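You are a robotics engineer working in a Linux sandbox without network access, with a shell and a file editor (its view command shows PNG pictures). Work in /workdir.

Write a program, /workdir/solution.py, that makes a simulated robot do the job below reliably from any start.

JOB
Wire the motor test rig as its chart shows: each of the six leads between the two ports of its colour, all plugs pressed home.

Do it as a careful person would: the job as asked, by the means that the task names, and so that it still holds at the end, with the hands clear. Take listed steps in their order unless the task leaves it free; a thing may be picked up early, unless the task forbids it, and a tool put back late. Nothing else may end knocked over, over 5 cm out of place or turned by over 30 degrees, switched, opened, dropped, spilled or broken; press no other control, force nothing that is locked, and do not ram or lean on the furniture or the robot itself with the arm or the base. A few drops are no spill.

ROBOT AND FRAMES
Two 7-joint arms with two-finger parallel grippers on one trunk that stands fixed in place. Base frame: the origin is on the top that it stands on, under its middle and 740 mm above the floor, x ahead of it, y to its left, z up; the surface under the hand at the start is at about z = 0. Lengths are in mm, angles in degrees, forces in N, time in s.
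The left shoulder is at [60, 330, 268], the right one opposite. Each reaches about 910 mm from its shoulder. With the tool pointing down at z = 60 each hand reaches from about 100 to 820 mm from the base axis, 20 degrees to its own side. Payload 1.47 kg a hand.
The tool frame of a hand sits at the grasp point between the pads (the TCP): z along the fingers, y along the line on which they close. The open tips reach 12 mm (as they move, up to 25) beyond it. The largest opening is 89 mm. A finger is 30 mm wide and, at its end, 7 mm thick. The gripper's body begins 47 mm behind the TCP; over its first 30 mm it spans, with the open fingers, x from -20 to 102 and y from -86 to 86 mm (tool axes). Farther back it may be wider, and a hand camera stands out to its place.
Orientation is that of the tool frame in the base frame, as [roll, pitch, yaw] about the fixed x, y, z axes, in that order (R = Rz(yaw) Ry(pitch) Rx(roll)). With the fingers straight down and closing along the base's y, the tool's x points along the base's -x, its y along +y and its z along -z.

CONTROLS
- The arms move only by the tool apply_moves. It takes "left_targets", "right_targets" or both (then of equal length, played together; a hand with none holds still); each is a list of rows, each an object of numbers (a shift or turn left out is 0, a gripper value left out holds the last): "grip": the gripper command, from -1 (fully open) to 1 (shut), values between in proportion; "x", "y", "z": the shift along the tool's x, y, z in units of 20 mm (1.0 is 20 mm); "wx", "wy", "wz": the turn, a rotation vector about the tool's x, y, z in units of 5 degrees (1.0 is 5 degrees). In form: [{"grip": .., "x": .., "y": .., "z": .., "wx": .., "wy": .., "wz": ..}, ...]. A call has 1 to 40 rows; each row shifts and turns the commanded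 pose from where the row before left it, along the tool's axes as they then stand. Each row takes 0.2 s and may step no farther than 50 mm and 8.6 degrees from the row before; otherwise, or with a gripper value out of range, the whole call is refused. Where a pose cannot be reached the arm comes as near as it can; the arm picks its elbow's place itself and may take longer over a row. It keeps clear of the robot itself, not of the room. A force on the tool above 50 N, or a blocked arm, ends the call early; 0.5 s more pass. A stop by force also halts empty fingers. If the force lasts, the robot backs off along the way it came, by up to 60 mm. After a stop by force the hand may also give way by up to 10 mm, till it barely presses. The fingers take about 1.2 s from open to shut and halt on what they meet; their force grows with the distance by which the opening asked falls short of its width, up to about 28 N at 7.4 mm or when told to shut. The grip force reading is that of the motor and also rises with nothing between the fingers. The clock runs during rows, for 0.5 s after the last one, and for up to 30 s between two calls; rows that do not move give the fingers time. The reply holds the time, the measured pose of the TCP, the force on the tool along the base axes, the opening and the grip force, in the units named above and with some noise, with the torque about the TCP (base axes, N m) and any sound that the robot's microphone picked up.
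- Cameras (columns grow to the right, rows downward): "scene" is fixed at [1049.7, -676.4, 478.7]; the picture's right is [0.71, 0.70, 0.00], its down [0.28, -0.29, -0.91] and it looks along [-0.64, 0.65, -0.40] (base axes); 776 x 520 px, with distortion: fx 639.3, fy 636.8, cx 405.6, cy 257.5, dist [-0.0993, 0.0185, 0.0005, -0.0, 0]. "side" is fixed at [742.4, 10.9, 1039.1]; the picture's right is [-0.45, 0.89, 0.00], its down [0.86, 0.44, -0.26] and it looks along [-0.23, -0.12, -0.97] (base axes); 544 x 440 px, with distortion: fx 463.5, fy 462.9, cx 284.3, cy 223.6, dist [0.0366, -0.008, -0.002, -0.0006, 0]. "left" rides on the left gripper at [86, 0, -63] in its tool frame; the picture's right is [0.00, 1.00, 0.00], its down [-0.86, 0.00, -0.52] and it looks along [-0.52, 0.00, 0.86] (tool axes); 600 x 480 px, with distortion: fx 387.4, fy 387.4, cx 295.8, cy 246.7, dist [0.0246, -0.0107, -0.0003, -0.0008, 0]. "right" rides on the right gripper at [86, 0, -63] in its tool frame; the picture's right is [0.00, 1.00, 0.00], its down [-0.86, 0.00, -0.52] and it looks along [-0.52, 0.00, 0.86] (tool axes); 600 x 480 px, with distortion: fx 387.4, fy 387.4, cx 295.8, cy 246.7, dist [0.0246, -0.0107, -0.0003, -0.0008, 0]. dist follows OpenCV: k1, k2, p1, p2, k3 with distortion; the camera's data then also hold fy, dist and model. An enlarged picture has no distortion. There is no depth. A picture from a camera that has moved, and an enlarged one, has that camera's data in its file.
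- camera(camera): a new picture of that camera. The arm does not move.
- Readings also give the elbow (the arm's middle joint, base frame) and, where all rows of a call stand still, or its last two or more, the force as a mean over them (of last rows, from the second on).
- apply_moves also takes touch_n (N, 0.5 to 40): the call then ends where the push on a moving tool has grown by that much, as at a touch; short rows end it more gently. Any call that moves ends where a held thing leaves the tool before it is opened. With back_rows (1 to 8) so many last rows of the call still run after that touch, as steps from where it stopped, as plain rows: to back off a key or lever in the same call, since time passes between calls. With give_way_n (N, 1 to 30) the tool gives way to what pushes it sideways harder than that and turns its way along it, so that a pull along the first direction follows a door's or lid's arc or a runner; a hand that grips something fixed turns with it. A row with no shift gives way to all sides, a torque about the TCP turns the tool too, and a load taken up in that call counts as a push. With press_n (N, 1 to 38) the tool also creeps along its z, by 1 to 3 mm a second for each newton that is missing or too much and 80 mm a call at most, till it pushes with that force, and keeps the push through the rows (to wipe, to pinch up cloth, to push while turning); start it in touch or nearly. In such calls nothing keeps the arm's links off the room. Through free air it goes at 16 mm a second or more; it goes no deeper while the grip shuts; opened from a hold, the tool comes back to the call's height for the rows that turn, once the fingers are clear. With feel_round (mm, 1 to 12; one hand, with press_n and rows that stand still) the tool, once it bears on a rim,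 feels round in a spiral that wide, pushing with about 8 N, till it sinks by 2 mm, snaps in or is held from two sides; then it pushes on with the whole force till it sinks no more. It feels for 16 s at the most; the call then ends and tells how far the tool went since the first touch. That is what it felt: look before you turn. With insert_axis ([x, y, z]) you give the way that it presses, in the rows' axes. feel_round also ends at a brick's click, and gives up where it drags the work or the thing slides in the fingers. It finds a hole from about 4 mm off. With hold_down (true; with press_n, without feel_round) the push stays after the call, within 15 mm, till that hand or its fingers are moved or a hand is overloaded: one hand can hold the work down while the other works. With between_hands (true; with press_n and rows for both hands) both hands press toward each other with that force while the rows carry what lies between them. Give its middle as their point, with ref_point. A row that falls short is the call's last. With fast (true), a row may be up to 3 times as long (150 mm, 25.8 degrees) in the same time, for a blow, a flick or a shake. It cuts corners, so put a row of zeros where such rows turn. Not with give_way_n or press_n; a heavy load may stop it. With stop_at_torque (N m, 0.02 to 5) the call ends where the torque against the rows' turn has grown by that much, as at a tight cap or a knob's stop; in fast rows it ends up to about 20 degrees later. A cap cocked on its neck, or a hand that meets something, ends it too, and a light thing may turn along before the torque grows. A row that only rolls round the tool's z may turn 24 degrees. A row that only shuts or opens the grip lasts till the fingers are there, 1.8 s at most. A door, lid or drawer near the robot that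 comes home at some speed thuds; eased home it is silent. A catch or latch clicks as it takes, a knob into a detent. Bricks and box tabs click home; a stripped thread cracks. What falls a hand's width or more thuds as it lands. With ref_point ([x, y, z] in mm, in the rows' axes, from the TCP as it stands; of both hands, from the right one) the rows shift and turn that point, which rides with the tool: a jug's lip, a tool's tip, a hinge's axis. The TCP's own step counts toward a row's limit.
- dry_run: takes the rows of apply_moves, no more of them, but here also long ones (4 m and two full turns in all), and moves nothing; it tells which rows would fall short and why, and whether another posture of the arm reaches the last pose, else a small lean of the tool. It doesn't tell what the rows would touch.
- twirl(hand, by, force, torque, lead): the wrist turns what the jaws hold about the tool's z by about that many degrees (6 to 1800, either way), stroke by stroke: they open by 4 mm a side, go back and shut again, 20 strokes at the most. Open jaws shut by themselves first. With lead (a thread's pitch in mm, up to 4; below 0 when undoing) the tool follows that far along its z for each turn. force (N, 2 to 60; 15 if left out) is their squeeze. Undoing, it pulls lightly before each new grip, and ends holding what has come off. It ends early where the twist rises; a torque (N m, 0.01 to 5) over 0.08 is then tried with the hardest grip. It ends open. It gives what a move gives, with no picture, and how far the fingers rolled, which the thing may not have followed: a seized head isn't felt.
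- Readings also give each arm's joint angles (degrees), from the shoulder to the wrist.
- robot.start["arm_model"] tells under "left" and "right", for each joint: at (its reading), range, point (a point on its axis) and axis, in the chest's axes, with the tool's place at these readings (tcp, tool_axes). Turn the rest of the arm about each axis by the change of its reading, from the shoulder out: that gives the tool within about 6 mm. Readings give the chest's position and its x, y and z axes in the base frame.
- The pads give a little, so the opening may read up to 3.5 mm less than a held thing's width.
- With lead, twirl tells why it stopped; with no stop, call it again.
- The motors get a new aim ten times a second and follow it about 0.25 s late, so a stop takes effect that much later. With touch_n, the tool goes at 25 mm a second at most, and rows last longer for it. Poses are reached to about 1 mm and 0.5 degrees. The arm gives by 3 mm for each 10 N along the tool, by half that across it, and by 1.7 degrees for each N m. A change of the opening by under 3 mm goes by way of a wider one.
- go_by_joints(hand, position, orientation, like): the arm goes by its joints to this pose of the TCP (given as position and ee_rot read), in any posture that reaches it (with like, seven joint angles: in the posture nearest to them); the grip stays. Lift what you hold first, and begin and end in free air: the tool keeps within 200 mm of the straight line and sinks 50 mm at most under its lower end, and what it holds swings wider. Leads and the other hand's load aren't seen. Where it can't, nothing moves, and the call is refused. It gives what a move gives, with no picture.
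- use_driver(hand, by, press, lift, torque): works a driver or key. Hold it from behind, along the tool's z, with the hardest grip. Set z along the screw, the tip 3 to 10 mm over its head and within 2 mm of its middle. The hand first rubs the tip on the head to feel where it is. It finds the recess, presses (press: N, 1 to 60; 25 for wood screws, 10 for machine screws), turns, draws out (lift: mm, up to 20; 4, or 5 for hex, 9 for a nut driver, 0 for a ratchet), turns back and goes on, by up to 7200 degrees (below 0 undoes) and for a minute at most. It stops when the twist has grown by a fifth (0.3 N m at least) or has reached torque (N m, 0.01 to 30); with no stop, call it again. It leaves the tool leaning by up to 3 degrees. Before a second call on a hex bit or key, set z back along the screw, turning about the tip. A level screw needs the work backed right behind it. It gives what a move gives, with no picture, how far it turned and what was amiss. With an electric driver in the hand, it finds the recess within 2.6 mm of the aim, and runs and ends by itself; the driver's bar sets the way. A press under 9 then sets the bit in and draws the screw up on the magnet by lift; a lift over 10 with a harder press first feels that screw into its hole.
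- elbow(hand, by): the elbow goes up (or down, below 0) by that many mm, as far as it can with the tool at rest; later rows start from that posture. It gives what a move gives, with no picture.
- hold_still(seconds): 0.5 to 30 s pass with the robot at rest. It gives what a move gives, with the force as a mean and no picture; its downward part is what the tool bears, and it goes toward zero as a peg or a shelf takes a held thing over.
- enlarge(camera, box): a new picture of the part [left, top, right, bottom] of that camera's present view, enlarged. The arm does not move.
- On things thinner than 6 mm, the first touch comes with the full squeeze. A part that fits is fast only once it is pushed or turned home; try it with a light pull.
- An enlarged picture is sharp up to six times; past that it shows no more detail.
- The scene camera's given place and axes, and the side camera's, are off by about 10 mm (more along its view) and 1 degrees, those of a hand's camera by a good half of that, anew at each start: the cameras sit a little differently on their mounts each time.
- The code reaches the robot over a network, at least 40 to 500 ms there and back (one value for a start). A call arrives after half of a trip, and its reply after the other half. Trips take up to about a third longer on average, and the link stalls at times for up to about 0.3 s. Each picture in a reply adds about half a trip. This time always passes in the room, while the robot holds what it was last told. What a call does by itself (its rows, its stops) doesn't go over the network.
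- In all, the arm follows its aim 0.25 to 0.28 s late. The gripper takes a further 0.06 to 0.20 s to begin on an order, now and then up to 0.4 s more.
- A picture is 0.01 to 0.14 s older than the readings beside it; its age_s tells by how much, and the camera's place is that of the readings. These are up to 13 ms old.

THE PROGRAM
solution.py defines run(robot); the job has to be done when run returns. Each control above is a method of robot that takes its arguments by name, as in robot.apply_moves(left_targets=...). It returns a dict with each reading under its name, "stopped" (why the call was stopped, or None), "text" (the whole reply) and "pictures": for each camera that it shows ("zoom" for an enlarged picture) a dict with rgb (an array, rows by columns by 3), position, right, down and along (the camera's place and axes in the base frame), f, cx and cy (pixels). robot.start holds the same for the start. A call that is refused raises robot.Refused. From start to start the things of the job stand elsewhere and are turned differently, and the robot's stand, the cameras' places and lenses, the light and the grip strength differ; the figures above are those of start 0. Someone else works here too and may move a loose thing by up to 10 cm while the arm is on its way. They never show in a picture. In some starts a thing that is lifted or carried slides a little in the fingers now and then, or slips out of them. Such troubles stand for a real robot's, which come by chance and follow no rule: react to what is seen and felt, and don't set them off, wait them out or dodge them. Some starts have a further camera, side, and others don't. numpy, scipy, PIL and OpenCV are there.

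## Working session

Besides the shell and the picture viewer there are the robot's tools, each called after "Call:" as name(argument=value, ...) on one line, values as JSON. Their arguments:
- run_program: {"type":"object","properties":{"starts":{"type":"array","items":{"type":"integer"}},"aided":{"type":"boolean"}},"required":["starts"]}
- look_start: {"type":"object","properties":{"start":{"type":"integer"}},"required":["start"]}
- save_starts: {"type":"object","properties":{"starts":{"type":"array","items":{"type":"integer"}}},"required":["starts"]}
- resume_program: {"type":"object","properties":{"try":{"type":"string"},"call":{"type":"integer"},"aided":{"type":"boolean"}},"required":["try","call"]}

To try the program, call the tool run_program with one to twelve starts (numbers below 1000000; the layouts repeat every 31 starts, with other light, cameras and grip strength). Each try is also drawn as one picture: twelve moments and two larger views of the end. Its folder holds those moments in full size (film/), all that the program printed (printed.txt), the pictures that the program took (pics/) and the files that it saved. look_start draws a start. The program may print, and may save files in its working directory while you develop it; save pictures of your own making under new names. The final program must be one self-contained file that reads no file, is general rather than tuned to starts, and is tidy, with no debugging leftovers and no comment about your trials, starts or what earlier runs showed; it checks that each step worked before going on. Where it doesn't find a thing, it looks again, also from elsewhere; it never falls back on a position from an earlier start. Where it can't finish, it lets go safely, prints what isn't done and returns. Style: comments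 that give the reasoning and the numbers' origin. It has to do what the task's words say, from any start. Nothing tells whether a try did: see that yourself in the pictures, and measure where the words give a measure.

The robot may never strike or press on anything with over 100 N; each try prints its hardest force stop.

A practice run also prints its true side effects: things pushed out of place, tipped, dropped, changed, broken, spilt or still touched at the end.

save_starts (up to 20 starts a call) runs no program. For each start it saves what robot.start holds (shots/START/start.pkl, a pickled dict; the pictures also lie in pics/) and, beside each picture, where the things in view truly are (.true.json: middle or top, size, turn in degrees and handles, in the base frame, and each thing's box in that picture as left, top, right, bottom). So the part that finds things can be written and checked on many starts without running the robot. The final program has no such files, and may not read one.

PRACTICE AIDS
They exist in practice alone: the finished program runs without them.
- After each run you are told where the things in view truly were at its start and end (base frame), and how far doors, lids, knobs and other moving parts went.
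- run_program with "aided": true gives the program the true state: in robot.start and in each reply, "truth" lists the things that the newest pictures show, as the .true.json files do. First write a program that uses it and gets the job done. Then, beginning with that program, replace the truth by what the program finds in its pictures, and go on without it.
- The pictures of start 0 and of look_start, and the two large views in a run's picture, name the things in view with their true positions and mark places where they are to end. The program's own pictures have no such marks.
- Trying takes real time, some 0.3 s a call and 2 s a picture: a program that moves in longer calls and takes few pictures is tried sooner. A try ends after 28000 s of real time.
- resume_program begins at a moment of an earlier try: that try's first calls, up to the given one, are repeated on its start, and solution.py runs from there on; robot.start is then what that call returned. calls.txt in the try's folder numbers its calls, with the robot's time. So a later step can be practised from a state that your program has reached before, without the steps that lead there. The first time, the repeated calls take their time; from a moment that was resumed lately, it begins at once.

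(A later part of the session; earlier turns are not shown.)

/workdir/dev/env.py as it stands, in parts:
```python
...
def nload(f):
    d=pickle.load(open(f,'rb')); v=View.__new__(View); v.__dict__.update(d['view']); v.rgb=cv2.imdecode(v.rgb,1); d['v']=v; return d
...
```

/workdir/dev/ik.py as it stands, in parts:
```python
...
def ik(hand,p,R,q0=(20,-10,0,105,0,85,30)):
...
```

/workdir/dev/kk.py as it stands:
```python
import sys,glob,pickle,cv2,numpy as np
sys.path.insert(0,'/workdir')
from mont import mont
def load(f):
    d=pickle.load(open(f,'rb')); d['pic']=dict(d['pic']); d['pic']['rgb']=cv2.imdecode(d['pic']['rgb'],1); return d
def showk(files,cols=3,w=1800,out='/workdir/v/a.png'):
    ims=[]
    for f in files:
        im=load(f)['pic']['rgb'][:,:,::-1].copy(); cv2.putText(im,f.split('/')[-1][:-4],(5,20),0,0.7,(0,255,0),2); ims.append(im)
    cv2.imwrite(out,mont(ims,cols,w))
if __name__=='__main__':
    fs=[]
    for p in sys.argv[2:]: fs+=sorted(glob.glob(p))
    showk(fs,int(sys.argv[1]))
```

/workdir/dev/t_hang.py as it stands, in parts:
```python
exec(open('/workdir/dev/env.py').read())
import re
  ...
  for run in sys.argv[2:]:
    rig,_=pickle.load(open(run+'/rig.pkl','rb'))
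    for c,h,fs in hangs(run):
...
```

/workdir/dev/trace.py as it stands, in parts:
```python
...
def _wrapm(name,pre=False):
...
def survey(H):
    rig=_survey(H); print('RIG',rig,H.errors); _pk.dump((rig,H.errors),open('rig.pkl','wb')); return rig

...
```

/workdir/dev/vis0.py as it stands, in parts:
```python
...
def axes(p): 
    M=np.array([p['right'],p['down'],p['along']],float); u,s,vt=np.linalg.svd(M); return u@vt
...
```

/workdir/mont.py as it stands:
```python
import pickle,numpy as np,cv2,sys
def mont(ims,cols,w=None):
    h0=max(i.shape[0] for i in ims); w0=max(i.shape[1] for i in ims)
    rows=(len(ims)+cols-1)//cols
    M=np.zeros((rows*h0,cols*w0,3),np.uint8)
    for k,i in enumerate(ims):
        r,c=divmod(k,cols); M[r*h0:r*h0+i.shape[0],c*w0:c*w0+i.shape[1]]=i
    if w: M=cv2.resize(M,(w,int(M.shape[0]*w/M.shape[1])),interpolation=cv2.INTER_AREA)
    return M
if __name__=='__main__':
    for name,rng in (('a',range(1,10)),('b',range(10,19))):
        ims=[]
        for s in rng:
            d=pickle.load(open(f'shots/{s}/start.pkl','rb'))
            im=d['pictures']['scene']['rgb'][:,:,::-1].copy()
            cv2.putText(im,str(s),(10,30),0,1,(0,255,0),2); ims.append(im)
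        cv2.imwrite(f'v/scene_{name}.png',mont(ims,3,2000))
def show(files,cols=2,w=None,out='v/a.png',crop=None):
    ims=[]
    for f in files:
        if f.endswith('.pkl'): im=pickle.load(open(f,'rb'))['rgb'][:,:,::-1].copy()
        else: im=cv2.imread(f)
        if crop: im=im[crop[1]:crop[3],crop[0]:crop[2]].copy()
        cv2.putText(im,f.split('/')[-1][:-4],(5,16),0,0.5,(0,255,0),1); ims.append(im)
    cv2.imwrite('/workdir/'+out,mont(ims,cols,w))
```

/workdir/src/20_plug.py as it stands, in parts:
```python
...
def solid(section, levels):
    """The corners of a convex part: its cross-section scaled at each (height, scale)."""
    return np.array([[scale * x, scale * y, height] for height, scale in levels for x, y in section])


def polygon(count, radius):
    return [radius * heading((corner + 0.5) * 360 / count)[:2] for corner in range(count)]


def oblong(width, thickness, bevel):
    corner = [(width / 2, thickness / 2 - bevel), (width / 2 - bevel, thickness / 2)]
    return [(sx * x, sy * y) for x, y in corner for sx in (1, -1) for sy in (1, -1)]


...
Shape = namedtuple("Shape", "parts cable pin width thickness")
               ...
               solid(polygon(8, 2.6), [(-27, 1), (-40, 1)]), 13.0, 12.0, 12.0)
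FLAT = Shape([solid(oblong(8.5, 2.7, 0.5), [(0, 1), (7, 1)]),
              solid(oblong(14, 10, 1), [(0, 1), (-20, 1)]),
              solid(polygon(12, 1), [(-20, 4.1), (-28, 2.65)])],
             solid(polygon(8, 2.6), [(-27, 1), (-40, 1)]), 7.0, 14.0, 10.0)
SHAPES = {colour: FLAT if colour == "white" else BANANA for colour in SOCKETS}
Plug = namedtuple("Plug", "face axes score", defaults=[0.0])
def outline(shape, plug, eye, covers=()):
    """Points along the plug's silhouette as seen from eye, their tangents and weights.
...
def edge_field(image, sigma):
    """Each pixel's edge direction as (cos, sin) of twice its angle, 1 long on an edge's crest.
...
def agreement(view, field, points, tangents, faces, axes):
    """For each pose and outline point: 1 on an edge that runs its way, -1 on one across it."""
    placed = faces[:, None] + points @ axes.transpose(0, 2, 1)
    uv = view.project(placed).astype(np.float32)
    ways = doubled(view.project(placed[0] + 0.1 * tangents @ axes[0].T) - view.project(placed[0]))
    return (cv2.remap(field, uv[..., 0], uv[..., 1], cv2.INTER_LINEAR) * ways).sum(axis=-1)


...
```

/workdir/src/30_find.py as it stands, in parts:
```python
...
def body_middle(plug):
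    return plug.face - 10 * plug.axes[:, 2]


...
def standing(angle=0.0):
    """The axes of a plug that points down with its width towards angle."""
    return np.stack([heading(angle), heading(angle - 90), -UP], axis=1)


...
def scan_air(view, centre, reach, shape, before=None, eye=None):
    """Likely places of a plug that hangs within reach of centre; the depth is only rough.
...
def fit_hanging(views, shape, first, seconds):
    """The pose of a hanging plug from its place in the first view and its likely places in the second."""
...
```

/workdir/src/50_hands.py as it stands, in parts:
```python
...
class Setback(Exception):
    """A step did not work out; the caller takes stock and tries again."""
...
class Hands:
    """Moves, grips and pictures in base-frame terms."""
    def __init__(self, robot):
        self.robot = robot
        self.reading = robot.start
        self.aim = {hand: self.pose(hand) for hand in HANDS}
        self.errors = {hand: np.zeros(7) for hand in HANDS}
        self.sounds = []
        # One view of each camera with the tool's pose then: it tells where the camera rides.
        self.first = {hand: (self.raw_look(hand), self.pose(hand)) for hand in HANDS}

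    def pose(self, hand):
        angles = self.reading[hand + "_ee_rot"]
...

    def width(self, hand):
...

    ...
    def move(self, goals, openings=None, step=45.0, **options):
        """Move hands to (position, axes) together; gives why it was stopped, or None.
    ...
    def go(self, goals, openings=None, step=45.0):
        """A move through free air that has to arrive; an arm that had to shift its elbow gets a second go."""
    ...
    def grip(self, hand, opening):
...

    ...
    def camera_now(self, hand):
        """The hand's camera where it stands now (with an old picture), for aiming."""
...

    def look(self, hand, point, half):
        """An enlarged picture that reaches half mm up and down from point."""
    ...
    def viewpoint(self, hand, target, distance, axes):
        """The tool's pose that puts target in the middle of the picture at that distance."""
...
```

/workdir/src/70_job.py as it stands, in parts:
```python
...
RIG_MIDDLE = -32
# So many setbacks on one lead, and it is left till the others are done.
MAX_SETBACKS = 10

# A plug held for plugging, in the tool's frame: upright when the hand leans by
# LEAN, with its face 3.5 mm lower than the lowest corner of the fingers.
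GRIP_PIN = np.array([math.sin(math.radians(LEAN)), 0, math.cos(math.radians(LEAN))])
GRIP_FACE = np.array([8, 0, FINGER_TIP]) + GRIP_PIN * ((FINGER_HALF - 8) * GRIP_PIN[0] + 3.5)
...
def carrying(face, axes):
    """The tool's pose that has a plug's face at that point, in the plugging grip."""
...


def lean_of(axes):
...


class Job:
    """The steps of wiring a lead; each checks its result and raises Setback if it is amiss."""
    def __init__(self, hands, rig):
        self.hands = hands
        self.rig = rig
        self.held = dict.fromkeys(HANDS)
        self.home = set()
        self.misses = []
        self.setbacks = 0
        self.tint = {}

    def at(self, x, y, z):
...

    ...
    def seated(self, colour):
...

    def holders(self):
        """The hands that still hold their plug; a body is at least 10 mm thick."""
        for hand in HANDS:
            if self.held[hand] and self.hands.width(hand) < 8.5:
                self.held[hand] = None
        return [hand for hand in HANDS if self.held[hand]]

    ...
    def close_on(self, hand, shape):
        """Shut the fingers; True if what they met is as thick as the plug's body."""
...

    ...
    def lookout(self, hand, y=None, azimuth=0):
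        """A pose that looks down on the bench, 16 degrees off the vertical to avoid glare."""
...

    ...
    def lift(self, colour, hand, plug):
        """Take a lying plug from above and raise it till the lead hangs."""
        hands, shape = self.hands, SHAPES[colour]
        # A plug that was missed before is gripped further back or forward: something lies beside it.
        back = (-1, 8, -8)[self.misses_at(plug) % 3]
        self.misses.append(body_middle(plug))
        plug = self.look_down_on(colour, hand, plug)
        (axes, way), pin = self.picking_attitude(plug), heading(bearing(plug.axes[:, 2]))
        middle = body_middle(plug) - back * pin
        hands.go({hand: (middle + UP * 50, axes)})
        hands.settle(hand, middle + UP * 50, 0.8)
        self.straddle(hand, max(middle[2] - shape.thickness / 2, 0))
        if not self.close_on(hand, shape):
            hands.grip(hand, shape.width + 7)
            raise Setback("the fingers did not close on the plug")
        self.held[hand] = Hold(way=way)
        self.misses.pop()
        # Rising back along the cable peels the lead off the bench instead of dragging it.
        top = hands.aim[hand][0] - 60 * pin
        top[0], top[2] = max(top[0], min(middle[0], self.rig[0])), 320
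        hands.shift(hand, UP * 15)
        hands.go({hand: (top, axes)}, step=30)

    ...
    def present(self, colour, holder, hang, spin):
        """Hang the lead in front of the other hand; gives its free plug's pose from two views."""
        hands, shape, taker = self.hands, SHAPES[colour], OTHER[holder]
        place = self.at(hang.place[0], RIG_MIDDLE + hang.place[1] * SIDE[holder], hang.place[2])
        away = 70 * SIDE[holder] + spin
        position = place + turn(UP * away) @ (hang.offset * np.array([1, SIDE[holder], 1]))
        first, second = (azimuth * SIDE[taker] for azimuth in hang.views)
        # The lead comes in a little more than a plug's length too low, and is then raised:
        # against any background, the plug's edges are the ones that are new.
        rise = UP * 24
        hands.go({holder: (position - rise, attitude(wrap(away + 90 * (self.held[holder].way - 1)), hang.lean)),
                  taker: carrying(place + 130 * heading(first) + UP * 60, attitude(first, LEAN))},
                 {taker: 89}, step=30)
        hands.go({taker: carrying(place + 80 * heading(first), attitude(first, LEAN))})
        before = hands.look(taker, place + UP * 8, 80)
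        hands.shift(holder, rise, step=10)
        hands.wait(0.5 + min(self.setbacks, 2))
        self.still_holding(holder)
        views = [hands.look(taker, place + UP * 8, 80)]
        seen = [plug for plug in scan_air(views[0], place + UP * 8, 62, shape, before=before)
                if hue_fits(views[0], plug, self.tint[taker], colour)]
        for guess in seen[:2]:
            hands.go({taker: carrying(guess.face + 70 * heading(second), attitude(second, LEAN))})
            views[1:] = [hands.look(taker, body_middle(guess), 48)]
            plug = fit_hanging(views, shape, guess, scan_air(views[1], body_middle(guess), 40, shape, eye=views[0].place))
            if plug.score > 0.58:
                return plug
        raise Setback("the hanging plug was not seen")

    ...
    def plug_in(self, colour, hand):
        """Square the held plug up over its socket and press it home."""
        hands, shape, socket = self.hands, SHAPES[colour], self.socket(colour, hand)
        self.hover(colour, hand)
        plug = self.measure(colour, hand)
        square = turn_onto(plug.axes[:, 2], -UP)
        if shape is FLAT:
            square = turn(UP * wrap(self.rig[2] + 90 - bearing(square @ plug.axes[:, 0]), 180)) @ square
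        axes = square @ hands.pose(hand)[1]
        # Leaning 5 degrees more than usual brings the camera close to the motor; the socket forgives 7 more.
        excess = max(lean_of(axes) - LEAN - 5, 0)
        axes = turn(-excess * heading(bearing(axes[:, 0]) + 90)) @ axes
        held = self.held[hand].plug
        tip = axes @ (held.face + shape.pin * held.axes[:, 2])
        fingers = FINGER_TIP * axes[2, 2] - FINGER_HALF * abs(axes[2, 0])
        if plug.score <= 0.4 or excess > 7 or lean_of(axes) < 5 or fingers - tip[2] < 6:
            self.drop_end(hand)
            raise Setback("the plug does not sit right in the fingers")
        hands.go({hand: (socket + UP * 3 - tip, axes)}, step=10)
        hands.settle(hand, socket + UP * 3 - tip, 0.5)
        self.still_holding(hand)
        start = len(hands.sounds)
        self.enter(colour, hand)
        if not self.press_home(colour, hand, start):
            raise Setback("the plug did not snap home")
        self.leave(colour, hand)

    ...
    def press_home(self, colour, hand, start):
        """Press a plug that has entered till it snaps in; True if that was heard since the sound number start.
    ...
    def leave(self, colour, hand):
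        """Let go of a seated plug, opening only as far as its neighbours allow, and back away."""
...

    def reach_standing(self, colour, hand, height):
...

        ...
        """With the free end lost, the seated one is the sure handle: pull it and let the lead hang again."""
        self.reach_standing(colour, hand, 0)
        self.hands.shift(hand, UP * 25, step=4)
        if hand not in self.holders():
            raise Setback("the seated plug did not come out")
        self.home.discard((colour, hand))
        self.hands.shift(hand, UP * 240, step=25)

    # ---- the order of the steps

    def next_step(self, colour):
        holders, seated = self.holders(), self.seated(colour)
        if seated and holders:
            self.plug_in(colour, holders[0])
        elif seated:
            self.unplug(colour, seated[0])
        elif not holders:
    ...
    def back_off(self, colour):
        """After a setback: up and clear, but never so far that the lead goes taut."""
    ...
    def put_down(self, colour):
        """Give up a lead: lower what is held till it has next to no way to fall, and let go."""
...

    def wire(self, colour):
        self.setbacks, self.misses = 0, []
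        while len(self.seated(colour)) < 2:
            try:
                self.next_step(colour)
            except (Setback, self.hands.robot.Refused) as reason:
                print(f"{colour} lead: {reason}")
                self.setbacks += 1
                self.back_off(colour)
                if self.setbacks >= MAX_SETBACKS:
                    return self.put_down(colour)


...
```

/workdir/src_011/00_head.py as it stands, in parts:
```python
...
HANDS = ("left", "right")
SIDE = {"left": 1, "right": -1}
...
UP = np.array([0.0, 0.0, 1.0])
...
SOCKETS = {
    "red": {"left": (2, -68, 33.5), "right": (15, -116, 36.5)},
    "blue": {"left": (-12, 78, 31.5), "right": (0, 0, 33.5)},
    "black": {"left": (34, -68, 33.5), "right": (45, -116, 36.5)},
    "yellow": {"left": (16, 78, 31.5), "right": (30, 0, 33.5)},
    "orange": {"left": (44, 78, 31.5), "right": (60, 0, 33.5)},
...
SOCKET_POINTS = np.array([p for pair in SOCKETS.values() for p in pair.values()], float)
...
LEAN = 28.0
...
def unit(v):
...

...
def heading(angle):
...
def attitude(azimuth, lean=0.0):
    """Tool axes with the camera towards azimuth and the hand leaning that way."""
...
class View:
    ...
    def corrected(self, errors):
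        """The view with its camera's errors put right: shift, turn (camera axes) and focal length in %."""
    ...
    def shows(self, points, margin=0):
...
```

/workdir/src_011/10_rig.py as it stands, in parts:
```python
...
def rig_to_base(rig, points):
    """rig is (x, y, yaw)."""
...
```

```bash
cd /workdir; python - <<'E'
s=open('src/20_plug.py').read()
s=s.replace("""FLAT = Shape([solid(oblong(8.5, 2.7, 0.5), [(0, 1), (7, 1)]),
              solid(oblong(14, 10, 1), [(0, 1), (-20, 1)]),
              solid(polygon(12, 1), [(-20, 4.1), (-28, 2.65)])],
             solid(polygon(8, 2.6), [(-27, 1), (-40, 1)]), 7.0, 14.0, 10.0)""","""FLAT = Shape([solid(oblong(9, 3, 0.3), [(0, 1), (7, 1)]),
              solid(oblong(14, 9.5, 0.7), [(0, 1), (-19.8, 1)]),
              solid(polygon(12, 1), [(-19.8, 4.3), (-28, 2.65)])],
             solid(polygon(8, 1.8), [(-27, 1), (-40, 1)]), 7.0, 14.0, 9.5)""")
open('src/20_plug.py','w').write(s)
E
cat > dev/t_seat.py <<'E'
exec(open('/workdir/dev/env.py').read())
def profile(view,shape,socket,yaw,field):
    bare=shape._replace(parts=shape.parts[1:])
    hs=np.arange(-6,16.1,0.5); best=np.full(len(hs),-1.)
    side=unit(np.cross(socket-view.place,UP))
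    for roll in ((90,) if shape is FLAT else (0,15,30)):
        pl=Plug(socket,standing(yaw+roll))
        pts,tg,w=outline(bare,pl,view.place,view.covers)
        if len(pts)<15: continue
        keep=pts[:,2]<-3; pts,tg,w=pts[keep],tg[keep],w[keep]
        for dx in np.arange(-1.5,1.6,0.3):
            best=np.maximum(best,np.average(agreement(view,field,pts,tg,socket+dx*side+np.outer(hs,UP),pl.axes[None]),weights=w,axis=1))
    return hs,best
for run in sys.argv[1:]:
    rig,_=pickle.load(open(run+'/rig.pkl','rb'))
    ds=[nload(f) for f in sorted(glob.glob(run+'/k*__w_*.pkl'))]; F=[edge_field(d['v'].rgb,1.3) for d in ds]
    for c in SOCKETS:
        for h in HANDS:
            s=rig_to_base(rig,SOCKETS[c][h]); out=[]
            for d,f in zip(ds,F):
                if d['v'].shows(s+np.outer([0,35],UP),15).all():
                    hs,b=profile(d['v'],SHAPES[c],s,rig[2],f); out.append(f'{hs[b.argmax()]:5.1f}:{b[abs(hs)<=1.5].max():.2f}/{b[hs>=3.5].max():.2f}')
                else: out.append(' '*15)
            print(run[-7:],c.ljust(6),h[0],' '.join(out))
E
python dev/t_seat.py runs/013_start0 runs/013_start2 runs/013_start15
```

```text
_start0 red    l                                   0.5:0.73/0.55   0.5:0.75/0.54                   7.0:0.57/0.59   0.5:0.43/0.21   0.5:0.42/0.27
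_start0 red    r                                   0.0:0.84/0.37   0.0:0.83/0.39                                   0.5:0.79/0.42   0.5:0.78/0.42
_start0 blue   l   0.5:0.75/0.36                                                   0.5:0.59/0.37                                                
_start0 blue   r                   0.5:0.75/0.45                                   0.0:0.63/0.40   0.0:0.62/0.40   5.0:0.83/0.95                
_start0 black  l                   0.5:0.58/0.31   0.5:0.61/0.29   0.5:0.58/0.28                                   0.5:0.66/0.32   0.5:0.65/0.34
_start0 black  r                                   0.0:0.66/0.37   0.5:0.69/0.39                                   0.5:0.72/0.36   0.5:0.72/0.36
_start0 yellow l   0.0:0.85/0.46                                                   0.0:0.58/0.57                                                
_start0 yellow r                   1.0:0.72/0.47                                                   0.5:0.38/0.23                                
_start0 orange l   0.5:0.61/0.43                                                   0.5:0.45/0.45                                                
_start0 orange r   0.5:0.80/0.41   0.5:0.81/0.40   1.0:0.67/0.40                                   0.5:0.79/0.33                                
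_start0 white  l   0.0:0.49/0.23                                                   0.0:0.72/0.55                                                
_start0 white  r                   1.0:0.60/0.24   1.5:0.50/0.28   1.5:0.50/0.34                   0.0:0.53/0.25   0.5:0.53/0.30                
_start2 red    l                                   0.5:0.67/0.40   0.5:0.66/0.39                   0.0:0.85/0.53   0.0:0.48/0.43   0.0:0.48/0.40
_start2 red    r                                   0.0:0.85/0.42   0.0:0.84/0.43                                   0.0:0.72/0.38  -0.5:0.72/0.37
_start2 blue   l   0.0:0.69/0.35                                                   0.5:0.60/0.42                                                
_start2 blue   r                   0.5:0.61/0.31                                   0.0:0.45/0.26   0.0:0.44/0.26   3.5:0.85/0.91                
_start2 black  l                   0.5:0.63/0.35   0.5:0.57/0.33   0.5:0.56/0.31                                   0.0:0.73/0.33   0.0:0.72/0.34
_start2 black  r                                   0.0:0.76/0.30   0.0:0.74/0.27                                  -0.5:0.74/0.40  -0.5:0.72/0.39
_start2 yellow l   0.0:0.79/0.40                                                   0.0:0.49/0.44                                                
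_start2 yellow r                   0.5:0.59/0.42   1.0:0.61/0.36                                   0.5:0.35/0.22                                
_start2 orange l  -0.5:0.61/0.38                                                   0.0:0.75/0.58                                                
_start2 orange r                   0.5:0.72/0.43   1.0:0.71/0.44                                   0.0:0.78/0.30                                
_start2 white  l   0.0:0.26/0.20                                                  -1.5:0.72/0.44                                                
_start2 white  r                   0.0:0.53/0.21   0.5:0.51/0.31   1.0:0.51/0.27                  -0.5:0.54/0.31   0.0:0.48/0.27                
start15 red    l                                   0.5:0.76/0.48   1.0:0.74/0.47                  -1.5:0.83/0.68   1.0:0.57/0.27   1.0:0.56/0.25
start15 red    r                                   0.0:0.82/0.36   0.0:0.83/0.39                                   0.5:0.81/0.36   0.5:0.79/0.35
start15 blue   l   0.5:0.85/0.37                                                   1.0:0.58/0.45                                                
start15 blue   r                   0.5:0.78/0.32                                   0.0:0.65/0.41   0.0:0.66/0.40   0.0:0.88/0.82                
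start15 black  l                  -4.5:0.54/0.24   0.5:0.63/0.31   0.5:0.61/0.29                                   0.5:0.69/0.37   0.5:0.66/0.35
start15 black  r                                   0.0:0.70/0.34   0.0:0.72/0.34                                   0.5:0.75/0.32   0.5:0.76/0.32
start15 yellow l   0.0:0.81/0.47                                                   1.5:0.53/0.51                                                
start15 yellow r                   0.5:0.65/0.37   1.0:0.55/0.19                                  -0.5:0.46/0.23                                
start15 orange l   0.0:0.61/0.41                                                   1.0:0.62/0.50                                                
start15 orange r                   0.0:0.61/0.44   1.0:0.72/0.39                                   0.0:0.77/0.32                                
start15 white  l  -0.5:0.58/0.33                                                   0.0:0.74/0.44                                                
start15 white  r                   0.0:0.62/0.26   0.5:0.55/0.30   1.0:0.53/0.29                                   0.0:0.52/0.23                
```

```bash
cd /workdir; cp -r src src_013; python - <<'E'
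s=open('src/30_find.py').read()
s=s.rstrip('\n')+'''


def seen_home(view, shape, socket, yaw):
    """Whether the view shows a plug that stands on the socket rather than above it.

    A seated plug fits by 0.5 to 0.85 at its true height, and by 0.2 less when
    that is taken 3.5 mm or more too high, which is where the catch would hold it.
    """
    field, heights = edge_field(view.rgb, 1.3), np.arange(-1.5, shape.pin, 0.5)
    side, body = unit(np.cross(socket - view.place, UP)), shape._replace(parts=shape.parts[1:])
    scores = []
    for roll in (90,) if shape is FLAT else (0, 15, 30):
        plug = Plug(socket, standing(yaw + roll))
        points, tangents, weights = outline(body, plug, view.place, view.covers)
        if len(points) < 0.8 * len(outline(body, plug, view.place)[0]):
            return False
        # The body's foot has the colour of the socket's ring and shows no edge.
        weights = weights * (points[:, 2] < -3)
        for shift in np.arange(-1.5, 1.6, 0.3):
            faces = socket + shift * side + np.outer(heights, UP)
            scores.append(np.average(agreement(view, field, points, tangents, faces, plug.axes[None]), 1, weights))
    best = np.max(scores, axis=0)
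    return best[heights <= 1.5].max() > max(0.45, best[heights >= 3.5].max() + 0.12)
'''
open('src/30_find.py','w').write(s)

s=open('src/70_job.py').read()
s=s.replace('''        for guess in seen[:2]:
            hands.go({taker: carrying(guess.face + 70 * heading(second), attitude(second, LEAN))})
''','''        for guess in seen[:2]:
            # The plug's size in the picture tells its distance no better than the plan does, so the two are averaged.
            sight = unit(body_middle(guess) - views[0].place)
            guess = guess._replace(face=guess.face - 0.5 * ((guess.face - place) @ sight) * sight)
            hands.go({taker: carrying(guess.face + 70 * heading(second), attitude(second, LEAN))})
''')
s=s.replace('''            plug = fit_hanging(views, shape, guess, scan_air(views[1], body_middle(guess), 40, shape, eye=views[0].place))
''','''            seconds = scan_air(views[1], body_middle(guess), 40, shape, eye=views[0].place)
            plug = fit_hanging(views, shape, guess, seconds)
''')
s=s.replace('''        if plug.score <= 0.4 or excess > 7 or lean_of(axes) < 5 or fingers - tip[2] < 6:
''','''        # 10 mm off the pads' middle, a plug would roll out under the press; and the pin needs room to go in.
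        slid = np.linalg.norm(held.face - GRIP_FACE) > 10 or fingers - tip[2] < 6
        if plug.score <= 0.4 or slid or excess > 7 or lean_of(axes) < 5:
''')
s=s.replace('''        if not self.close_on(hand, shape):
            hands.grip(hand, shape.width + 6)
            raise Setback("the standing plug was missed")
''','''        if not self.close_on(hand, shape):
            if hands.width(hand) < THINNEST:
                self.home.discard((colour, hand))
            hands.grip(hand, shape.width + 6)
            raise Setback("the standing plug was missed")
''')
s=s.replace('''        """The hands that still hold their plug; a body is at least 10 mm thick."""''','''        """The hands that still hold their plug."""''')
s=s.replace("self.hands.width(hand) < 8.5:","self.hands.width(hand) < THINNEST:")
s=s.replace('''MAX_SETBACKS = 10
''','''MAX_SETBACKS = 10
# Fingers that are shut further than this hold no plug's body (9.5 mm or more).
THINNEST = 8.0
''')
a=s.index('    # ---- the order of the steps')
s=s[:a]+'''    # ---- the final check

    def inspect(self):
        """The plugs that were put in but aren't seen to be home, from any of three sides."""
        hands, doubts = self.hands, sorted(self.home)
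        for azimuth, lean in ((60, 15), (15, 20), (85, 22)):
            # From 275 mm the finger tips clear the leads' arches by some 30 mm.
            hands.go({hand: hands.viewpoint(hand, self.at(25, RIG_MIDDLE + 75 * SIDE[hand], 45), 275,
                                            attitude(azimuth * SIDE[hand], lean)) for hand in HANDS},
                     dict.fromkeys(HANDS, 89))
            doubts = [end for end in doubts if not self.seen_home(*end)]
            if not doubts:
                break
        return doubts

    def seen_home(self, colour, hand):
        socket = self.socket(colour, hand)
        cameras = sorted(HANDS, key=lambda camera: np.linalg.norm(self.hands.pose(camera)[0] - socket))
        return any(stands_home(self.hands.look(camera, socket + UP * 15, 30), SHAPES[colour], socket, self.rig[2])
                   for camera in cameras if self.hands.camera_now(camera).shows(socket + UP * 15, 30))

    def press_again(self, colour, hand):
        """Grip a doubtful plug and press it; one that isn't there no longer counts as put in."""
        self.reach_standing(colour, hand, 4)
        self.press_home(colour, hand, len(self.hands.sounds))
        self.leave(colour, hand)

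'''+s[a:]
a=s.index('    def wire(self, colour):')
s=s[:a]+'''    def attempt(self, colour, step, *arguments):
        """Take a step on a lead; after a setback, say why and back off."""
        try:
            step(colour, *arguments)
        except self.hands.troubles as reason:
            print(f"{colour} lead: {reason}")
            self.setbacks += 1
            self.back_off(colour)

    def wire(self, colour):
        self.setbacks, self.misses = 0, []
        while len(self.seated(colour)) < 2:
            if self.setbacks >= MAX_SETBACKS:
                return self.put_down(colour)
            self.attempt(colour, self.next_step)

    def wire_all(self):
        """Wire, look, and mend what is amiss, in up to three rounds."""
        for rounds_left in (2, 1, 0):
            for colour in SOCKETS:
                self.wire(colour)
            self.checked = self.home - set(self.inspect())
            if len(self.checked) == len(SOCKET_POINTS) or not rounds_left:
                break
            for colour, hand in sorted(self.home - self.checked):
                self.attempt(colour, self.press_again, hand)
                self.put_down(colour)

    def report(self):
        for colour in SOCKETS:
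            for hand in HANDS:
                if (colour, hand) not in self.home:
                    print(f"Not done: the {colour} lead's {hand} plug is not in its socket.")
                elif (colour, hand) not in self.checked:
                    print(f"Not sure: the {colour} lead's {hand} plug was pressed in, but not seen to be home.")
        if len(self.home & self.checked) == len(SOCKET_POINTS):
            print("Done: all twelve plugs snapped in and were seen to be home.")


def run(robot):
    hands, job = Hands(robot), None
    for _ in range(3):
        try:
            job = job or Job(hands, survey(hands))
            job.wire_all()
            break
        except hands.troubles as reason:
            print(f"Setback: {reason}")
    if job is None:
        print("Not done: the rig could not be surveyed, so no lead is wired.")
        return
    hands.move({hand: job.lookout(hand) for hand in HANDS})
    job.report()
'''
s=s.replace("        self.home = set()\n","        self.home = set()\n        self.checked = set()\n")
open('src/70_job.py','w').write(s)
s=open('src/30_find.py').read().replace("def seen_home(view","def stands_home(view"); open('src/30_find.py','w').write(s)
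s=open('src/50_hands.py').read()
s=s.replace('''        self.reading = robot.start
''','''        self.reading = robot.start
        # A picture that shows nothing of what is sought can also leave a fit with no points to go on.
        self.troubles = (Setback, robot.Refused, ValueError, IndexError, ZeroDivisionError, cv2.error)
        ''' .rstrip(' '))
open('src/50_hands.py','w').write(s)
E
cat > dev/few.py <<'E'
MAX_SETBACKS=6
_r2=run
def run(robot):
    _r2(robot)
    for i in range(22): print('.'*70)
_att=Job.attempt
def _a(J,c,step,*a):
    def st(*x):
        try: step(*x)
        except (ValueError,IndexError,ZeroDivisionError,cv2.error):
            import traceback; print('TRACE',traceback.format_exc()); raise
    _att(J,c,st,*a)
Job.attempt=_a
_wrapm('inspect'); _wrapm('seen_home'); _wrapm('press_again',True)
E
./build.sh dev/few.py; sed -n '/class Hands/,/def pose/p' src/50_hands.py
cat > /tmp/c.py <<'E'
exec(open('/workdir/dev/env.py').read())
for run in ('013_start0','013_start2','013_start15'):
    rig,_=pickle.load(open(f'runs/{run}/rig.pkl','rb'))
    ds=[nload(f) for f in sorted(glob.glob(f'runs/{run}/k*__w_*.pkl'))]
    def row(dz,ds):
        o=[]
        for c in SOCKETS:
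            for h in HANDS:
                s=rig_to_base(rig,SOCKETS[c][h])+UP*dz
                o.append(''.join('+' if stands_home(d['v'],SHAPES[c],s,rig[2]) else '-' for d in ds if d['v'].shows(s+np.outer([0,35],UP),15).all()))
        return ' '.join(o)
    print(run,'seated',row(0,ds)); print(run,'raised3.5',row(-3.5,ds)); print(run,'raised7',row(-7,ds))
    es=[nload(f) for f in sorted(glob.glob(f'runs/{run}/k00[012]*raw*.pkl'))][2:8]
    for d in es: d['v']=d['v'].corrected(_[d['hand']])
    print(run,'empty',row(0,es))
E
python /tmp/c.py; python - <<'E'
import sys; sys.path.insert(0,'/workdir/dev'); 
exec(open('/workdir/dev/ik.py').read()) if False else print(open('/workdir/dev/ik.py').read()[:1500])
E
```

```text
1494 solution.py
class Hands:
    """Moves, grips and pictures in base-frame terms."""

    def __init__(self, robot):
        self.robot = robot
        self.reading = robot.start
        # A picture that shows nothing of what is sought can also leave a fit with no points to go on.
        self.troubles = (Setback, robot.Refused, ValueError, IndexError, ZeroDivisionError, cv2.error)
        self.aim = {hand: self.pose(hand) for hand in HANDS}
        self.errors = {hand: np.zeros(7) for hand in HANDS}
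        self.sounds = []
        # One view of each camera with the tool's pose then: it tells where the camera rides.
        self.first = {hand: (self.raw_look(hand), self.pose(hand)) for hand in HANDS}

    def pose(self, hand):
013_start0 seated ++--- ++++ ++ +++- +++++ ++++ +- +- +- ++++ ++ +++++
013_start0 raised3.5 ----- ---- -- ---- ----- ---- -- --- -- ---- -- -----
013_start0 raised7 ------ ---- -- ---- ----- ---- -- ---- -- ---- -- -----
013_start0 empty ------ ----- ------ ------ ------ ----- ----- ------ ----- ------ ----- ------
013_start2 seated ++--- ++++ ++ ++-- +++++ ++++ +- ++- ++ +++ -+ +++++
013_start2 raised3.5 ----- ---- -- ---- ----- ---- -- --- -- ---- -- -----
013_start2 raised7 ------ ---- -- ---- ----- ---- -- ---- -- ---- -- -----
013_start2 empty ------ ----- ------ ------ ----- ----- ----- ------ ----- ------ ----- ------
013_start15 seated ++-++ ++++ ++ +++- +++++ ++++ +- +++ ++ +++ ++ ++++
013_start15 raised3.5 ----- ---- -- ---- ----- ---- -- --- -- ---- -- -----
013_start15 raised7 ------ ---- -- ----- ----- ---- -- ---- -- ---- -- -----
013_start15 empty ------ ----- ------ ------ ------ ----- ----- ------ ----- ------ ----- ------
exec(open('/workdir/dev/env.py').read())
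_M=pickle.load(open('/workdir/shots/0/start.pkl','rb'))['arm_model']
def fk(hand,q):
    m=_M[hand]; R=np.eye(3); t=np.zeros(3); pts=[]
    for j in range(7):
        p=np.array(m['point'][j]); a=unit(m['axis'][j]); Rj=turn(a*(q[j]-m['at'][j]))
        pts.append(R@p+t+[0,0,268]); t=t+R@(p-Rj@p); R=R@Rj
    return R@np.array(m['tcp'])+t+[0,0,268],R@np.array(m['tool_axes']).T,pts
def ik(hand,p,R,q0=(20,-10,0,105,0,85,30)):
    lo,hi=np.array(_M[hand]['range']).T
    def f(q):
        a,b,pts=fk(hand,q); return np.r_[a-p,3*turn_of(b.T@R),0.01*(q[2]),0.003*(q[3]-100)]
    best=None
    for j7 in (30,-60,120):
        q=np.array(q0,float); q[6]=j7
        s=least_squares(f,q,bounds=(lo+4,hi-4))
        if best is None or s.cost<best.cost: best=s
        if s.cost<0.5: break
    return best.x,np.linalg.norm(best.fun[:6]),fk(hand,best.x)[2][3]
```

Call:
run_program(starts=[39,51,54,55,56,32,34,35,36,37,38,40])

```text
start 39: the program ran to its end; ended at 827 s after 542 calls; force stops 0; side effects: none; picture: runs/014_start39/film.png
truly, at the start (base frame, mm): red lead middle [285.0, -241.0, 8.0]; red plug middle [396.0, -234.0, 6.0], turned -85.0 degrees; red plug middle [176.0, -252.0, 6.0], turned 95.0 degrees; black lead middle [418.0, -353.0, 3.0]; black plug middle [528.0, -353.0, 6.0], turned -90.0 degrees; black plug middle [307.0, -353.0, 6.0], turned 90.0 degrees; blue lead middle [424.0, 258.0, 3.0]; blue plug middle [535.0, 254.0, 6.0], turned -92.0 degrees; blue plug middle [314.0, 262.0, 6.0], turned 88.0 degrees; yellow lead middle [306.0, 303.0, 3.0]; yellow plug middle [403.0, 355.0, 6.0], turned -62.0 degrees; yellow plug middle [208.0, 250.0, 6.0], turned 118.0 degrees; orange lead middle [395.0, 288.0, 3.0]; orange plug middle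 [506.0, 283.0, 6.0], turned -92.0 degrees; orange plug middle [285.0, 292.0, 6.0], turned 88.0 degrees; sensor lead middle [336.0, -276.0, 3.0]
truly, at the end (base frame, mm): red lead middle [462.0, -41.0, 81.0]; red plug middle [463.0, -87.0, 45.0], turned -157.0 degrees; red plug middle [450.0, -39.0, 42.0], turned 61.0 degrees; black lead middle [490.0, -68.0, 104.0]; black plug middle [493.0, -87.0, 45.0], turned -154.0 degrees; black plug middle [482.0, -39.0, 42.0], turned 14.0 degrees; blue lead middle [448.0, 75.0, 99.0]; blue plug middle [436.0, 107.0, 40.0], turned 8.0 degrees; blue plug middle [448.0, 29.0, 42.0], turned 164.0 degrees; yellow lead middle [475.0, 76.0, 98.0]; yellow plug middle [464.0, 107.0, 40.0], turned 22.0 degrees; yellow plug middle [478.0, 29.0, 42.0], turned 179.0 degrees; orange lead middle [507.0, 86.0, 75.0]; orange plug middle [492.0, 107.0, 40.0], turned -5.0 degrees; orange plug middle [508.0, 29.0, 42.0], turned 165.0 degrees; sensor lead middle [497.0, 45.0, 85.0]
-1.  ] w-94 s0.68) inhand [-1.1 -1.1  0.7] [ 0.01  0.   -0.01]
   # 520 806.4 apply_moves snap stopped in row 10 (left hand): it sank and bears again, or is held from two
   520 enter white left -> None (np.float64(0.5), array([-0.8,  0.2,  0.1]))
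   523 press_home white left 397 -> True 
   SEATED white left [-0.5  0.2  0.4] [-5.8  3.7 16.2] 810.1
   529 seen_home black left -> True 
   530 seen_home black right -> True 
   531 seen_home blue left -> True 
   532 seen_home blue right -> True 
   533 seen_home orange left -> True 
   534 seen_home orange right -> True 
   535 seen_home red left -> True 
   536 seen_home red right -> True 
   537 seen_home white left -> True 
   538 seen_home white right -> True 
   539 seen_home yellow left -> True 
   540 seen_home yellow right -> True 
   540 inspect -> [] 
Done: all twelve plugs snapped in and were seen to be home.
lowest elbows {'left': 418.2, 'right': 388.5} time 826.2
......................................................................
......................................................................
......................................................................
......................................................................
......................................................................
......................................................................
......................................................................
......................................................................
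......................................................................
......................................................................
......................................................................
......................................................................
......................................................................
......................................................................
......................................................................
......................................................................
......................................................................
......................................................................
......................................................................
......................................................................
......................................................................
......................................................................

start 51: the program ran to its end; ended at 750 s after 491 calls; force stops 0; side effects: none; picture: runs/014_start51/film.png
truly, at the start (base frame, mm): red lead middle [436.0, -325.0, 9.0]; red plug middle [546.0, -331.0, 6.0], turned -92.0 degrees; red plug middle [325.0, -322.0, 6.0], turned 88.0 degrees; black lead middle [413.0, -392.0, 3.0]; black plug middle [524.0, -389.0, 6.0], turned -88.0 degrees; black plug middle [303.0, -396.0, 6.0], turned 92.0 degrees; blue lead middle [427.0, 219.0, 3.0]; blue plug middle [537.0, 219.0, 6.0], turned -90.0 degrees; blue plug middle [316.0, 218.0, 6.0], turned 90.0 degrees; yellow lead middle [369.0, 295.0, 5.0]; yellow plug middle [478.0, 310.0, 7.0], turned -80.0 degrees; yellow plug middle [259.0, 285.0, 6.0], turned 94.0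 degrees; orange lead middle [436.0, 283.0, 6.0]; orange plug middle [546.0, 297.0, 7.0], turned -84.0 degrees; orange plug middle [328.0, 263.0, 7.0], turned 102.0 degrees; sensor lead middle [380.0, -345.0, 3.0]
truly, at the end (base frame, mm): red lead middle [468.0, -91.0, 64.0]; red plug middle [463.0, -137.0, 45.0], turned -168.0 degrees; red plug middle [450.0, -89.0, 42.0], turned 64.0 degrees; black lead middle [493.0, -115.0, 104.0]; black plug middle [493.0, -137.0, 45.0], turned -180.0 degrees; black plug middle [482.0, -89.0, 42.0], turned 14.0 degrees; blue lead middle [447.0, 25.0, 99.0]; blue plug middle [436.0, 57.0, 40.0], turned -4.0 degrees; blue plug middle [448.0, -21.0, 42.0], turned 164.0 degrees; yellow lead middle [482.0, 30.0, 89.0]; yellow plug middle [464.0, 57.0, 40.0], turned -9.0 degrees; yellow plug middle [478.0, -21.0, 42.0], turned 167.0 degrees; orange lead middle [510.0, 31.0, 81.0]; orange plug middle [492.0, 57.0, 40.0], turned -84.0 degrees; orange plug middle [508.0, -21.0, 42.0], turned -107.0 degrees; sensor lead middle [499.0, -6.0, 86.0]
477 427
   463 measure white left -> P([519.6  57.5  61.3] pin[-0.04 -0.01 -1.  ] w-91 s0.76) inhand [-2.   0.5  2.7] [-0.04  0.01  0.02]
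   468 enter white left -> None (np.float64(4.7), array([-2.4,  2. ,  7.9]))
   # 469 731.0 apply_moves snap 
   471 press_home white left 369 -> True 
   SEATED white left [-0.4 -0.2  0.5] [-6.2  5.6 20.2] 733.0
   477 seen_home black left -> True 
   478 seen_home black right -> True 
   479 seen_home blue left -> True 
   480 seen_home blue right -> True 
   482 seen_home orange left -> True 
   483 seen_home orange right -> True 
   484 seen_home red left -> True 
   485 seen_home red right -> True 
   486 seen_home white left -> True 
   487 seen_home white right -> True 
   488 seen_home yellow left -> True 
   489 seen_home yellow right -> True 
   489 inspect -> [] 
Done: all twelve plugs snapped in and were seen to be home.
lowest elbows {'left': 396.7, 'right': 393.2} time 750.1
......................................................................
......................................................................
......................................................................
......................................................................
......................................................................
......................................................................
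......................................................................
......................................................................
......................................................................
......................................................................
......................................................................
......................................................................
......................................................................
......................................................................
......................................................................
......................................................................
......................................................................
......................................................................
......................................................................
......................................................................
......................................................................
......................................................................

start 54: the program ran to its end; ended at 2269 s after 1304 calls; force stops 4, the hardest at 62 N; side effects: none; picture: runs/014_start54/film.png
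truly, at the start (base frame, mm): red lead middle [371.0, -245.0, 3.0]; red plug middle [481.0, -253.0, 6.0], turned -94.0 degrees; red plug middle [261.0, -238.0, 6.0], turned 86.0 degrees; black lead middle [308.0, -271.0, 4.0]; black plug middle [414.0, -240.0, 6.0], turned -73.0 degrees; black plug middle [202.0, -303.0, 6.0], turned 107.0 degrees; blue lead middle [372.0, 249.0, 3.0]; blue plug middle [482.0, 237.0, 6.0], turned -96.0 degrees; blue plug middle [262.0, 261.0, 6.0], turned 84.0 degrees; yellow lead middle [335.0, 334.0, 5.0]; yellow plug middle [444.0, 336.0, 7.0], turned -88.0 degrees; yellow plug middle [225.0, 332.0, 6.0], turned 92.0 degrees; orange lead middle [391.0, 312.0, 5.0]; orange plug middle [501.0, 308.0, 6.0], turned -93.0 degrees; orange plug middle [281.0, 318.0, 7.0], turned 86.0 degrees; sensor lead middle [407.0, -295.0, 3.0]
truly, at the end (base frame, mm): red lead middle [397.0, -65.0, 103.0]; red plug middle [413.0, -87.0, 45.0], turned -160.0 degrees; red plug middle [400.0, -39.0, 42.0], turned 15.0 degrees; black lead middle [309.0, -261.0, 3.0]; black plug middle [416.0, -235.0, 6.0], turned -79.0 degrees; black plug middle [204.0, -297.0, 6.0], turned 111.0 degrees; blue lead middle [373.0, 56.0, 64.0]; blue plug middle [386.0, 107.0, 40.0], turned 0.0 degrees; blue plug middle [398.0, 29.0, 42.0], turned 165.0 degrees; yellow lead middle [414.0, 63.0, 65.0]; yellow plug middle [414.0, 107.0, 40.0], turned 6.0 degrees; yellow plug middle [428.0, 29.0, 42.0], turned 165.0 degrees; orange lead middle [457.0, 85.0, 68.0]; orange plug middle [442.0, 107.0, 40.0], turned 9.0 degrees; orange plug middle [458.0, 29.0, 42.0], turned 164.0 degrees; sensor lead middle [448.0, 45.0, 82.0]
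e force on the tool changed by as much as 
   # 1285 2239.3 apply_moves None stopped in row 2 (right hand): the force on the tool changed by as much as 
   1286 straddle right 0 -> None (array([ 417.6, -248.5,   13.1]), 19.0)
   1287 close_on right  -> False 0.0
black lead: the fingers did not close on the plug
>> 1290 2249.8 put_down black elb 538 537
   1293 seen_home blue left -> True 
   1294 seen_home blue right -> True 
   1295 seen_home orange left -> True 
   1296 seen_home orange right -> True 
   1297 seen_home red left -> True 
   1298 seen_home red right -> True 
   1299 seen_home white left -> True 
   1300 seen_home white right -> True 
   1301 seen_home yellow left -> True 
   1302 seen_home yellow right -> True 
   1302 inspect -> [] 
Not done: the black lead's left plug is not in its socket.
Not done: the black lead's right plug is not in its socket.
lowest elbows {'left': 436.1, 'right': 405.6} time 2268.6
......................................................................
......................................................................
......................................................................
......................................................................
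......................................................................
......................................................................
......................................................................
......................................................................
......................................................................
......................................................................
......................................................................
......................................................................
......................................................................
......................................................................
......................................................................
......................................................................
......................................................................
......................................................................
......................................................................
......................................................................
......................................................................
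......................................................................

start 55: the program ran to its end; ended at 1709 s after 1019 calls; force stops 0; side effects: none; picture: runs/014_start55/film.png
truly, at the start (base frame, mm): red lead middle [358.0, -328.0, 5.0]; red plug middle [468.0, -330.0, 6.0], turned -90.0 degrees; red plug middle [248.0, -324.0, 6.0], turned 89.0 degrees; black lead middle [323.0, -400.0, 3.0]; black plug middle [433.0, -393.0, 6.0], turned -87.0 degrees; black plug middle [213.0, -407.0, 6.0], turned 93.0 degrees; blue lead middle [399.0, 178.0, 9.0]; blue plug middle [510.0, 189.0, 6.0], turned -84.0 degrees; blue plug middle [290.0, 165.0, 6.0], turned 96.0 degrees; yellow lead middle [258.0, 197.0, 3.0]; yellow plug middle [367.0, 176.0, 6.0], turned -101.0 degrees; yellow plug middle [150.0, 217.0, 6.0], turned 79.0 degrees; orange lead middle [390.0, 227.0, 3.0]; orange plug middle [500.0, 228.0, 6.0], turned -89.0 degrees; orange plug middle [279.0, 226.0, 6.0], turned 91.0 degrees; sensor lead middle [411.0, -320.0, 3.0]
truly, at the end (base frame, mm): red lead middle [421.0, -108.0, 83.0]; red plug middle [413.0, -137.0, 45.0], turned -172.0 degrees; red plug middle [400.0, -89.0, 42.0], turned 14.0 degrees; black lead middle [443.0, -117.0, 103.0]; black plug middle [443.0, -137.0, 45.0], turned -166.0 degrees; black plug middle [432.0, -89.0, 42.0], turned 14.0 degrees; blue lead middle [395.0, 12.0, 100.0]; blue plug middle [386.0, 57.0, 40.0], turned -14.0 degrees; blue plug middle [398.0, -21.0, 42.0], turned 154.0 degrees; yellow lead middle [259.0, 197.0, 3.0]; yellow plug middle [368.0, 177.0, 6.0], turned -100.0 degrees; yellow plug middle [150.0, 217.0, 6.0], turned 79.0 degrees; orange lead middle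 [456.0, 37.0, 72.0]; orange plug middle [442.0, 57.0, 40.0], turned 14.0 degrees; orange plug middle [458.0, -21.0, 42.0], turned 164.0 degrees; sensor lead middle [446.0, -5.0, 85.0]
the tool changed by as much as w
   # 999 1686.9 apply_moves None stopped in row 5 (left hand): the force on the tool changed by as much as w
   1000 straddle left 4.3802193821814 -> None (array([371.7, 203.2,   4.1]), 18.1)
   1001 close_on left  -> False 0.0
yellow lead: the fingers did not close on the plug
>> 1004 1695.0 put_down yellow elb 478 543
   1008 seen_home black left -> True 
   1009 seen_home black right -> True 
   1010 seen_home blue left -> True 
   1011 seen_home blue right -> True 
   1012 seen_home orange left -> True 
   1013 seen_home orange right -> True 
   1014 seen_home red left -> True 
   1015 seen_home red right -> True 
   1016 seen_home white left -> True 
   1017 seen_home white right -> True 
   1017 inspect -> [] 
Not done: the yellow lead's left plug is not in its socket.
Not done: the yellow lead's right plug is not in its socket.
lowest elbows {'left': 342.4, 'right': 462.6} time 1708.7
......................................................................
......................................................................
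......................................................................
......................................................................
......................................................................
......................................................................
......................................................................
......................................................................
......................................................................
......................................................................
......................................................................
......................................................................
......................................................................
......................................................................
......................................................................
......................................................................
......................................................................
......................................................................
......................................................................
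......................................................................
......................................................................
......................................................................

start 56: the program ran to its end; ended at 1550 s after 1309 calls; force stops 0; side effects: none; picture: runs/014_start56/film.png
truly, at the start (base frame, mm): red lead middle [350.0, -331.0, 5.0]; red plug middle [461.0, -335.0, 6.0], turned -93.0 degrees; red plug middle [240.0, -324.0, 6.0], turned 83.0 degrees; black lead middle [354.0, -329.0, 3.0]; black plug middle [455.0, -287.0, 6.0], turned -68.0 degrees; black plug middle [254.0, -374.0, 6.0], turned 115.0 degrees; blue lead middle [371.0, 191.0, 3.0]; blue plug middle [481.0, 188.0, 6.0], turned -92.0 degrees; blue plug middle [261.0, 194.0, 6.0], turned 88.0 degrees; yellow lead middle [320.0, 297.0, 3.0]; yellow plug middle [430.0, 295.0, 6.0], turned -91.0 degrees; yellow plug middle [209.0, 298.0, 6.0], turned 89.0 degrees; orange lead middle [428.0, 215.0, 4.0]; orange plug middle [533.0, 245.0, 6.0], turned -73.0 degrees; orange plug middle [322.0, 183.0, 6.0], turned 109.0 degrees; sensor lead middle [460.0, -349.0, 3.0]
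truly, at the end (base frame, mm): red lead middle [460.0, -116.0, 105.0]; red plug middle [463.0, -137.0, 45.0], turned -176.0 degrees; red plug middle [450.0, -89.0, 42.0], turned 20.0 degrees; black lead middle [355.0, -329.0, 3.0]; black plug middle [457.0, -286.0, 6.0], turned -69.0 degrees; black plug middle [254.0, -374.0, 6.0], turned 114.0 degrees; blue lead middle [448.0, 26.0, 99.0]; blue plug middle [436.0, 57.0, 40.0], turned 12.0 degrees; blue plug middle [448.0, -21.0, 42.0], turned 164.0 degrees; yellow lead middle [475.0, 26.0, 98.0]; yellow plug middle [464.0, 57.0, 40.0], turned 18.0 degrees; yellow plug middle [478.0, -21.0, 42.0], turned 164.0 degrees; orange lead middle [506.0, 38.0, 70.0]; orange plug middle [492.0, 57.0, 40.0], turned 14.0 degrees; orange plug middle [508.0, -21.0, 42.0], turned 165.0 degrees; sensor lead middle [497.0, -5.0, 86.0]
389.4  -2.1] pin[-0.12  0.96 -0.26] w-176 s0.56)] 
   GO FAIL left [393. 382.  46.] off [-6.1 -1.6 -9.3] [ 0.8  0.2 -0.2] [-7.9, -1.6, -0.8, 156.7, -0.5, 25.7, -92.2]
black lead: a pose was out of reach
   # 1294 1533.5 apply_moves None stopped in row 4 (left hand): the held thing left the tool; the commanded p
>> 1294 1533.5 put_down black elb 563 554
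   1298 seen_home blue left -> True 
   1299 seen_home blue right -> True 
   1300 seen_home orange left -> True 
   1301 seen_home orange right -> True 
   1302 seen_home red left -> True 
   1303 seen_home red right -> True 
   1304 seen_home white left -> True 
   1305 seen_home white right -> True 
   1306 seen_home yellow left -> True 
   1307 seen_home yellow right -> True 
   1307 inspect -> [] 
Not done: the black lead's left plug is not in its socket.
Not done: the black lead's right plug is not in its socket.
lowest elbows {'left': 406.3, 'right': 414.9} time 1550.0
......................................................................
......................................................................
......................................................................
......................................................................
......................................................................
......................................................................
......................................................................
......................................................................
......................................................................
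......................................................................
......................................................................
......................................................................
......................................................................
......................................................................
......................................................................
......................................................................
......................................................................
......................................................................
......................................................................
......................................................................
......................................................................
......................................................................

start 32: the program ran to its end; ended at 705 s after 514 calls; force stops 0; side effects: none; picture: runs/014_start32/film.png
truly, at the start (base frame, mm): red lead middle [405.0, -271.0, 3.0]; red plug middle [516.0, -278.0, 6.0], turned -94.0 degrees; red plug middle [295.0, -263.0, 6.0], turned 86.0 degrees; black lead middle [354.0, -343.0, 3.0]; black plug middle [465.0, -346.0, 6.0], turned -92.0 degrees; black plug middle [244.0, -340.0, 6.0], turned 88.0 degrees; blue lead middle [294.0, 271.0, 3.0]; blue plug middle [405.0, 272.0, 6.0], turned -89.0 degrees; blue plug middle [184.0, 270.0, 6.0], turned 91.0 degrees; yellow lead middle [282.0, 327.0, 3.0]; yellow plug middle [392.0, 320.0, 6.0], turned -92.0 degrees; yellow plug middle [171.0, 335.0, 6.0], turned 86.0 degrees; orange lead middle [369.0, 313.0, 3.0]; orange plug middle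 [479.0, 303.0, 6.0], turned -95.0 degrees; orange plug middle [258.0, 322.0, 6.0], turned 86.0 degrees; sensor lead middle [342.0, -304.0, 3.0]
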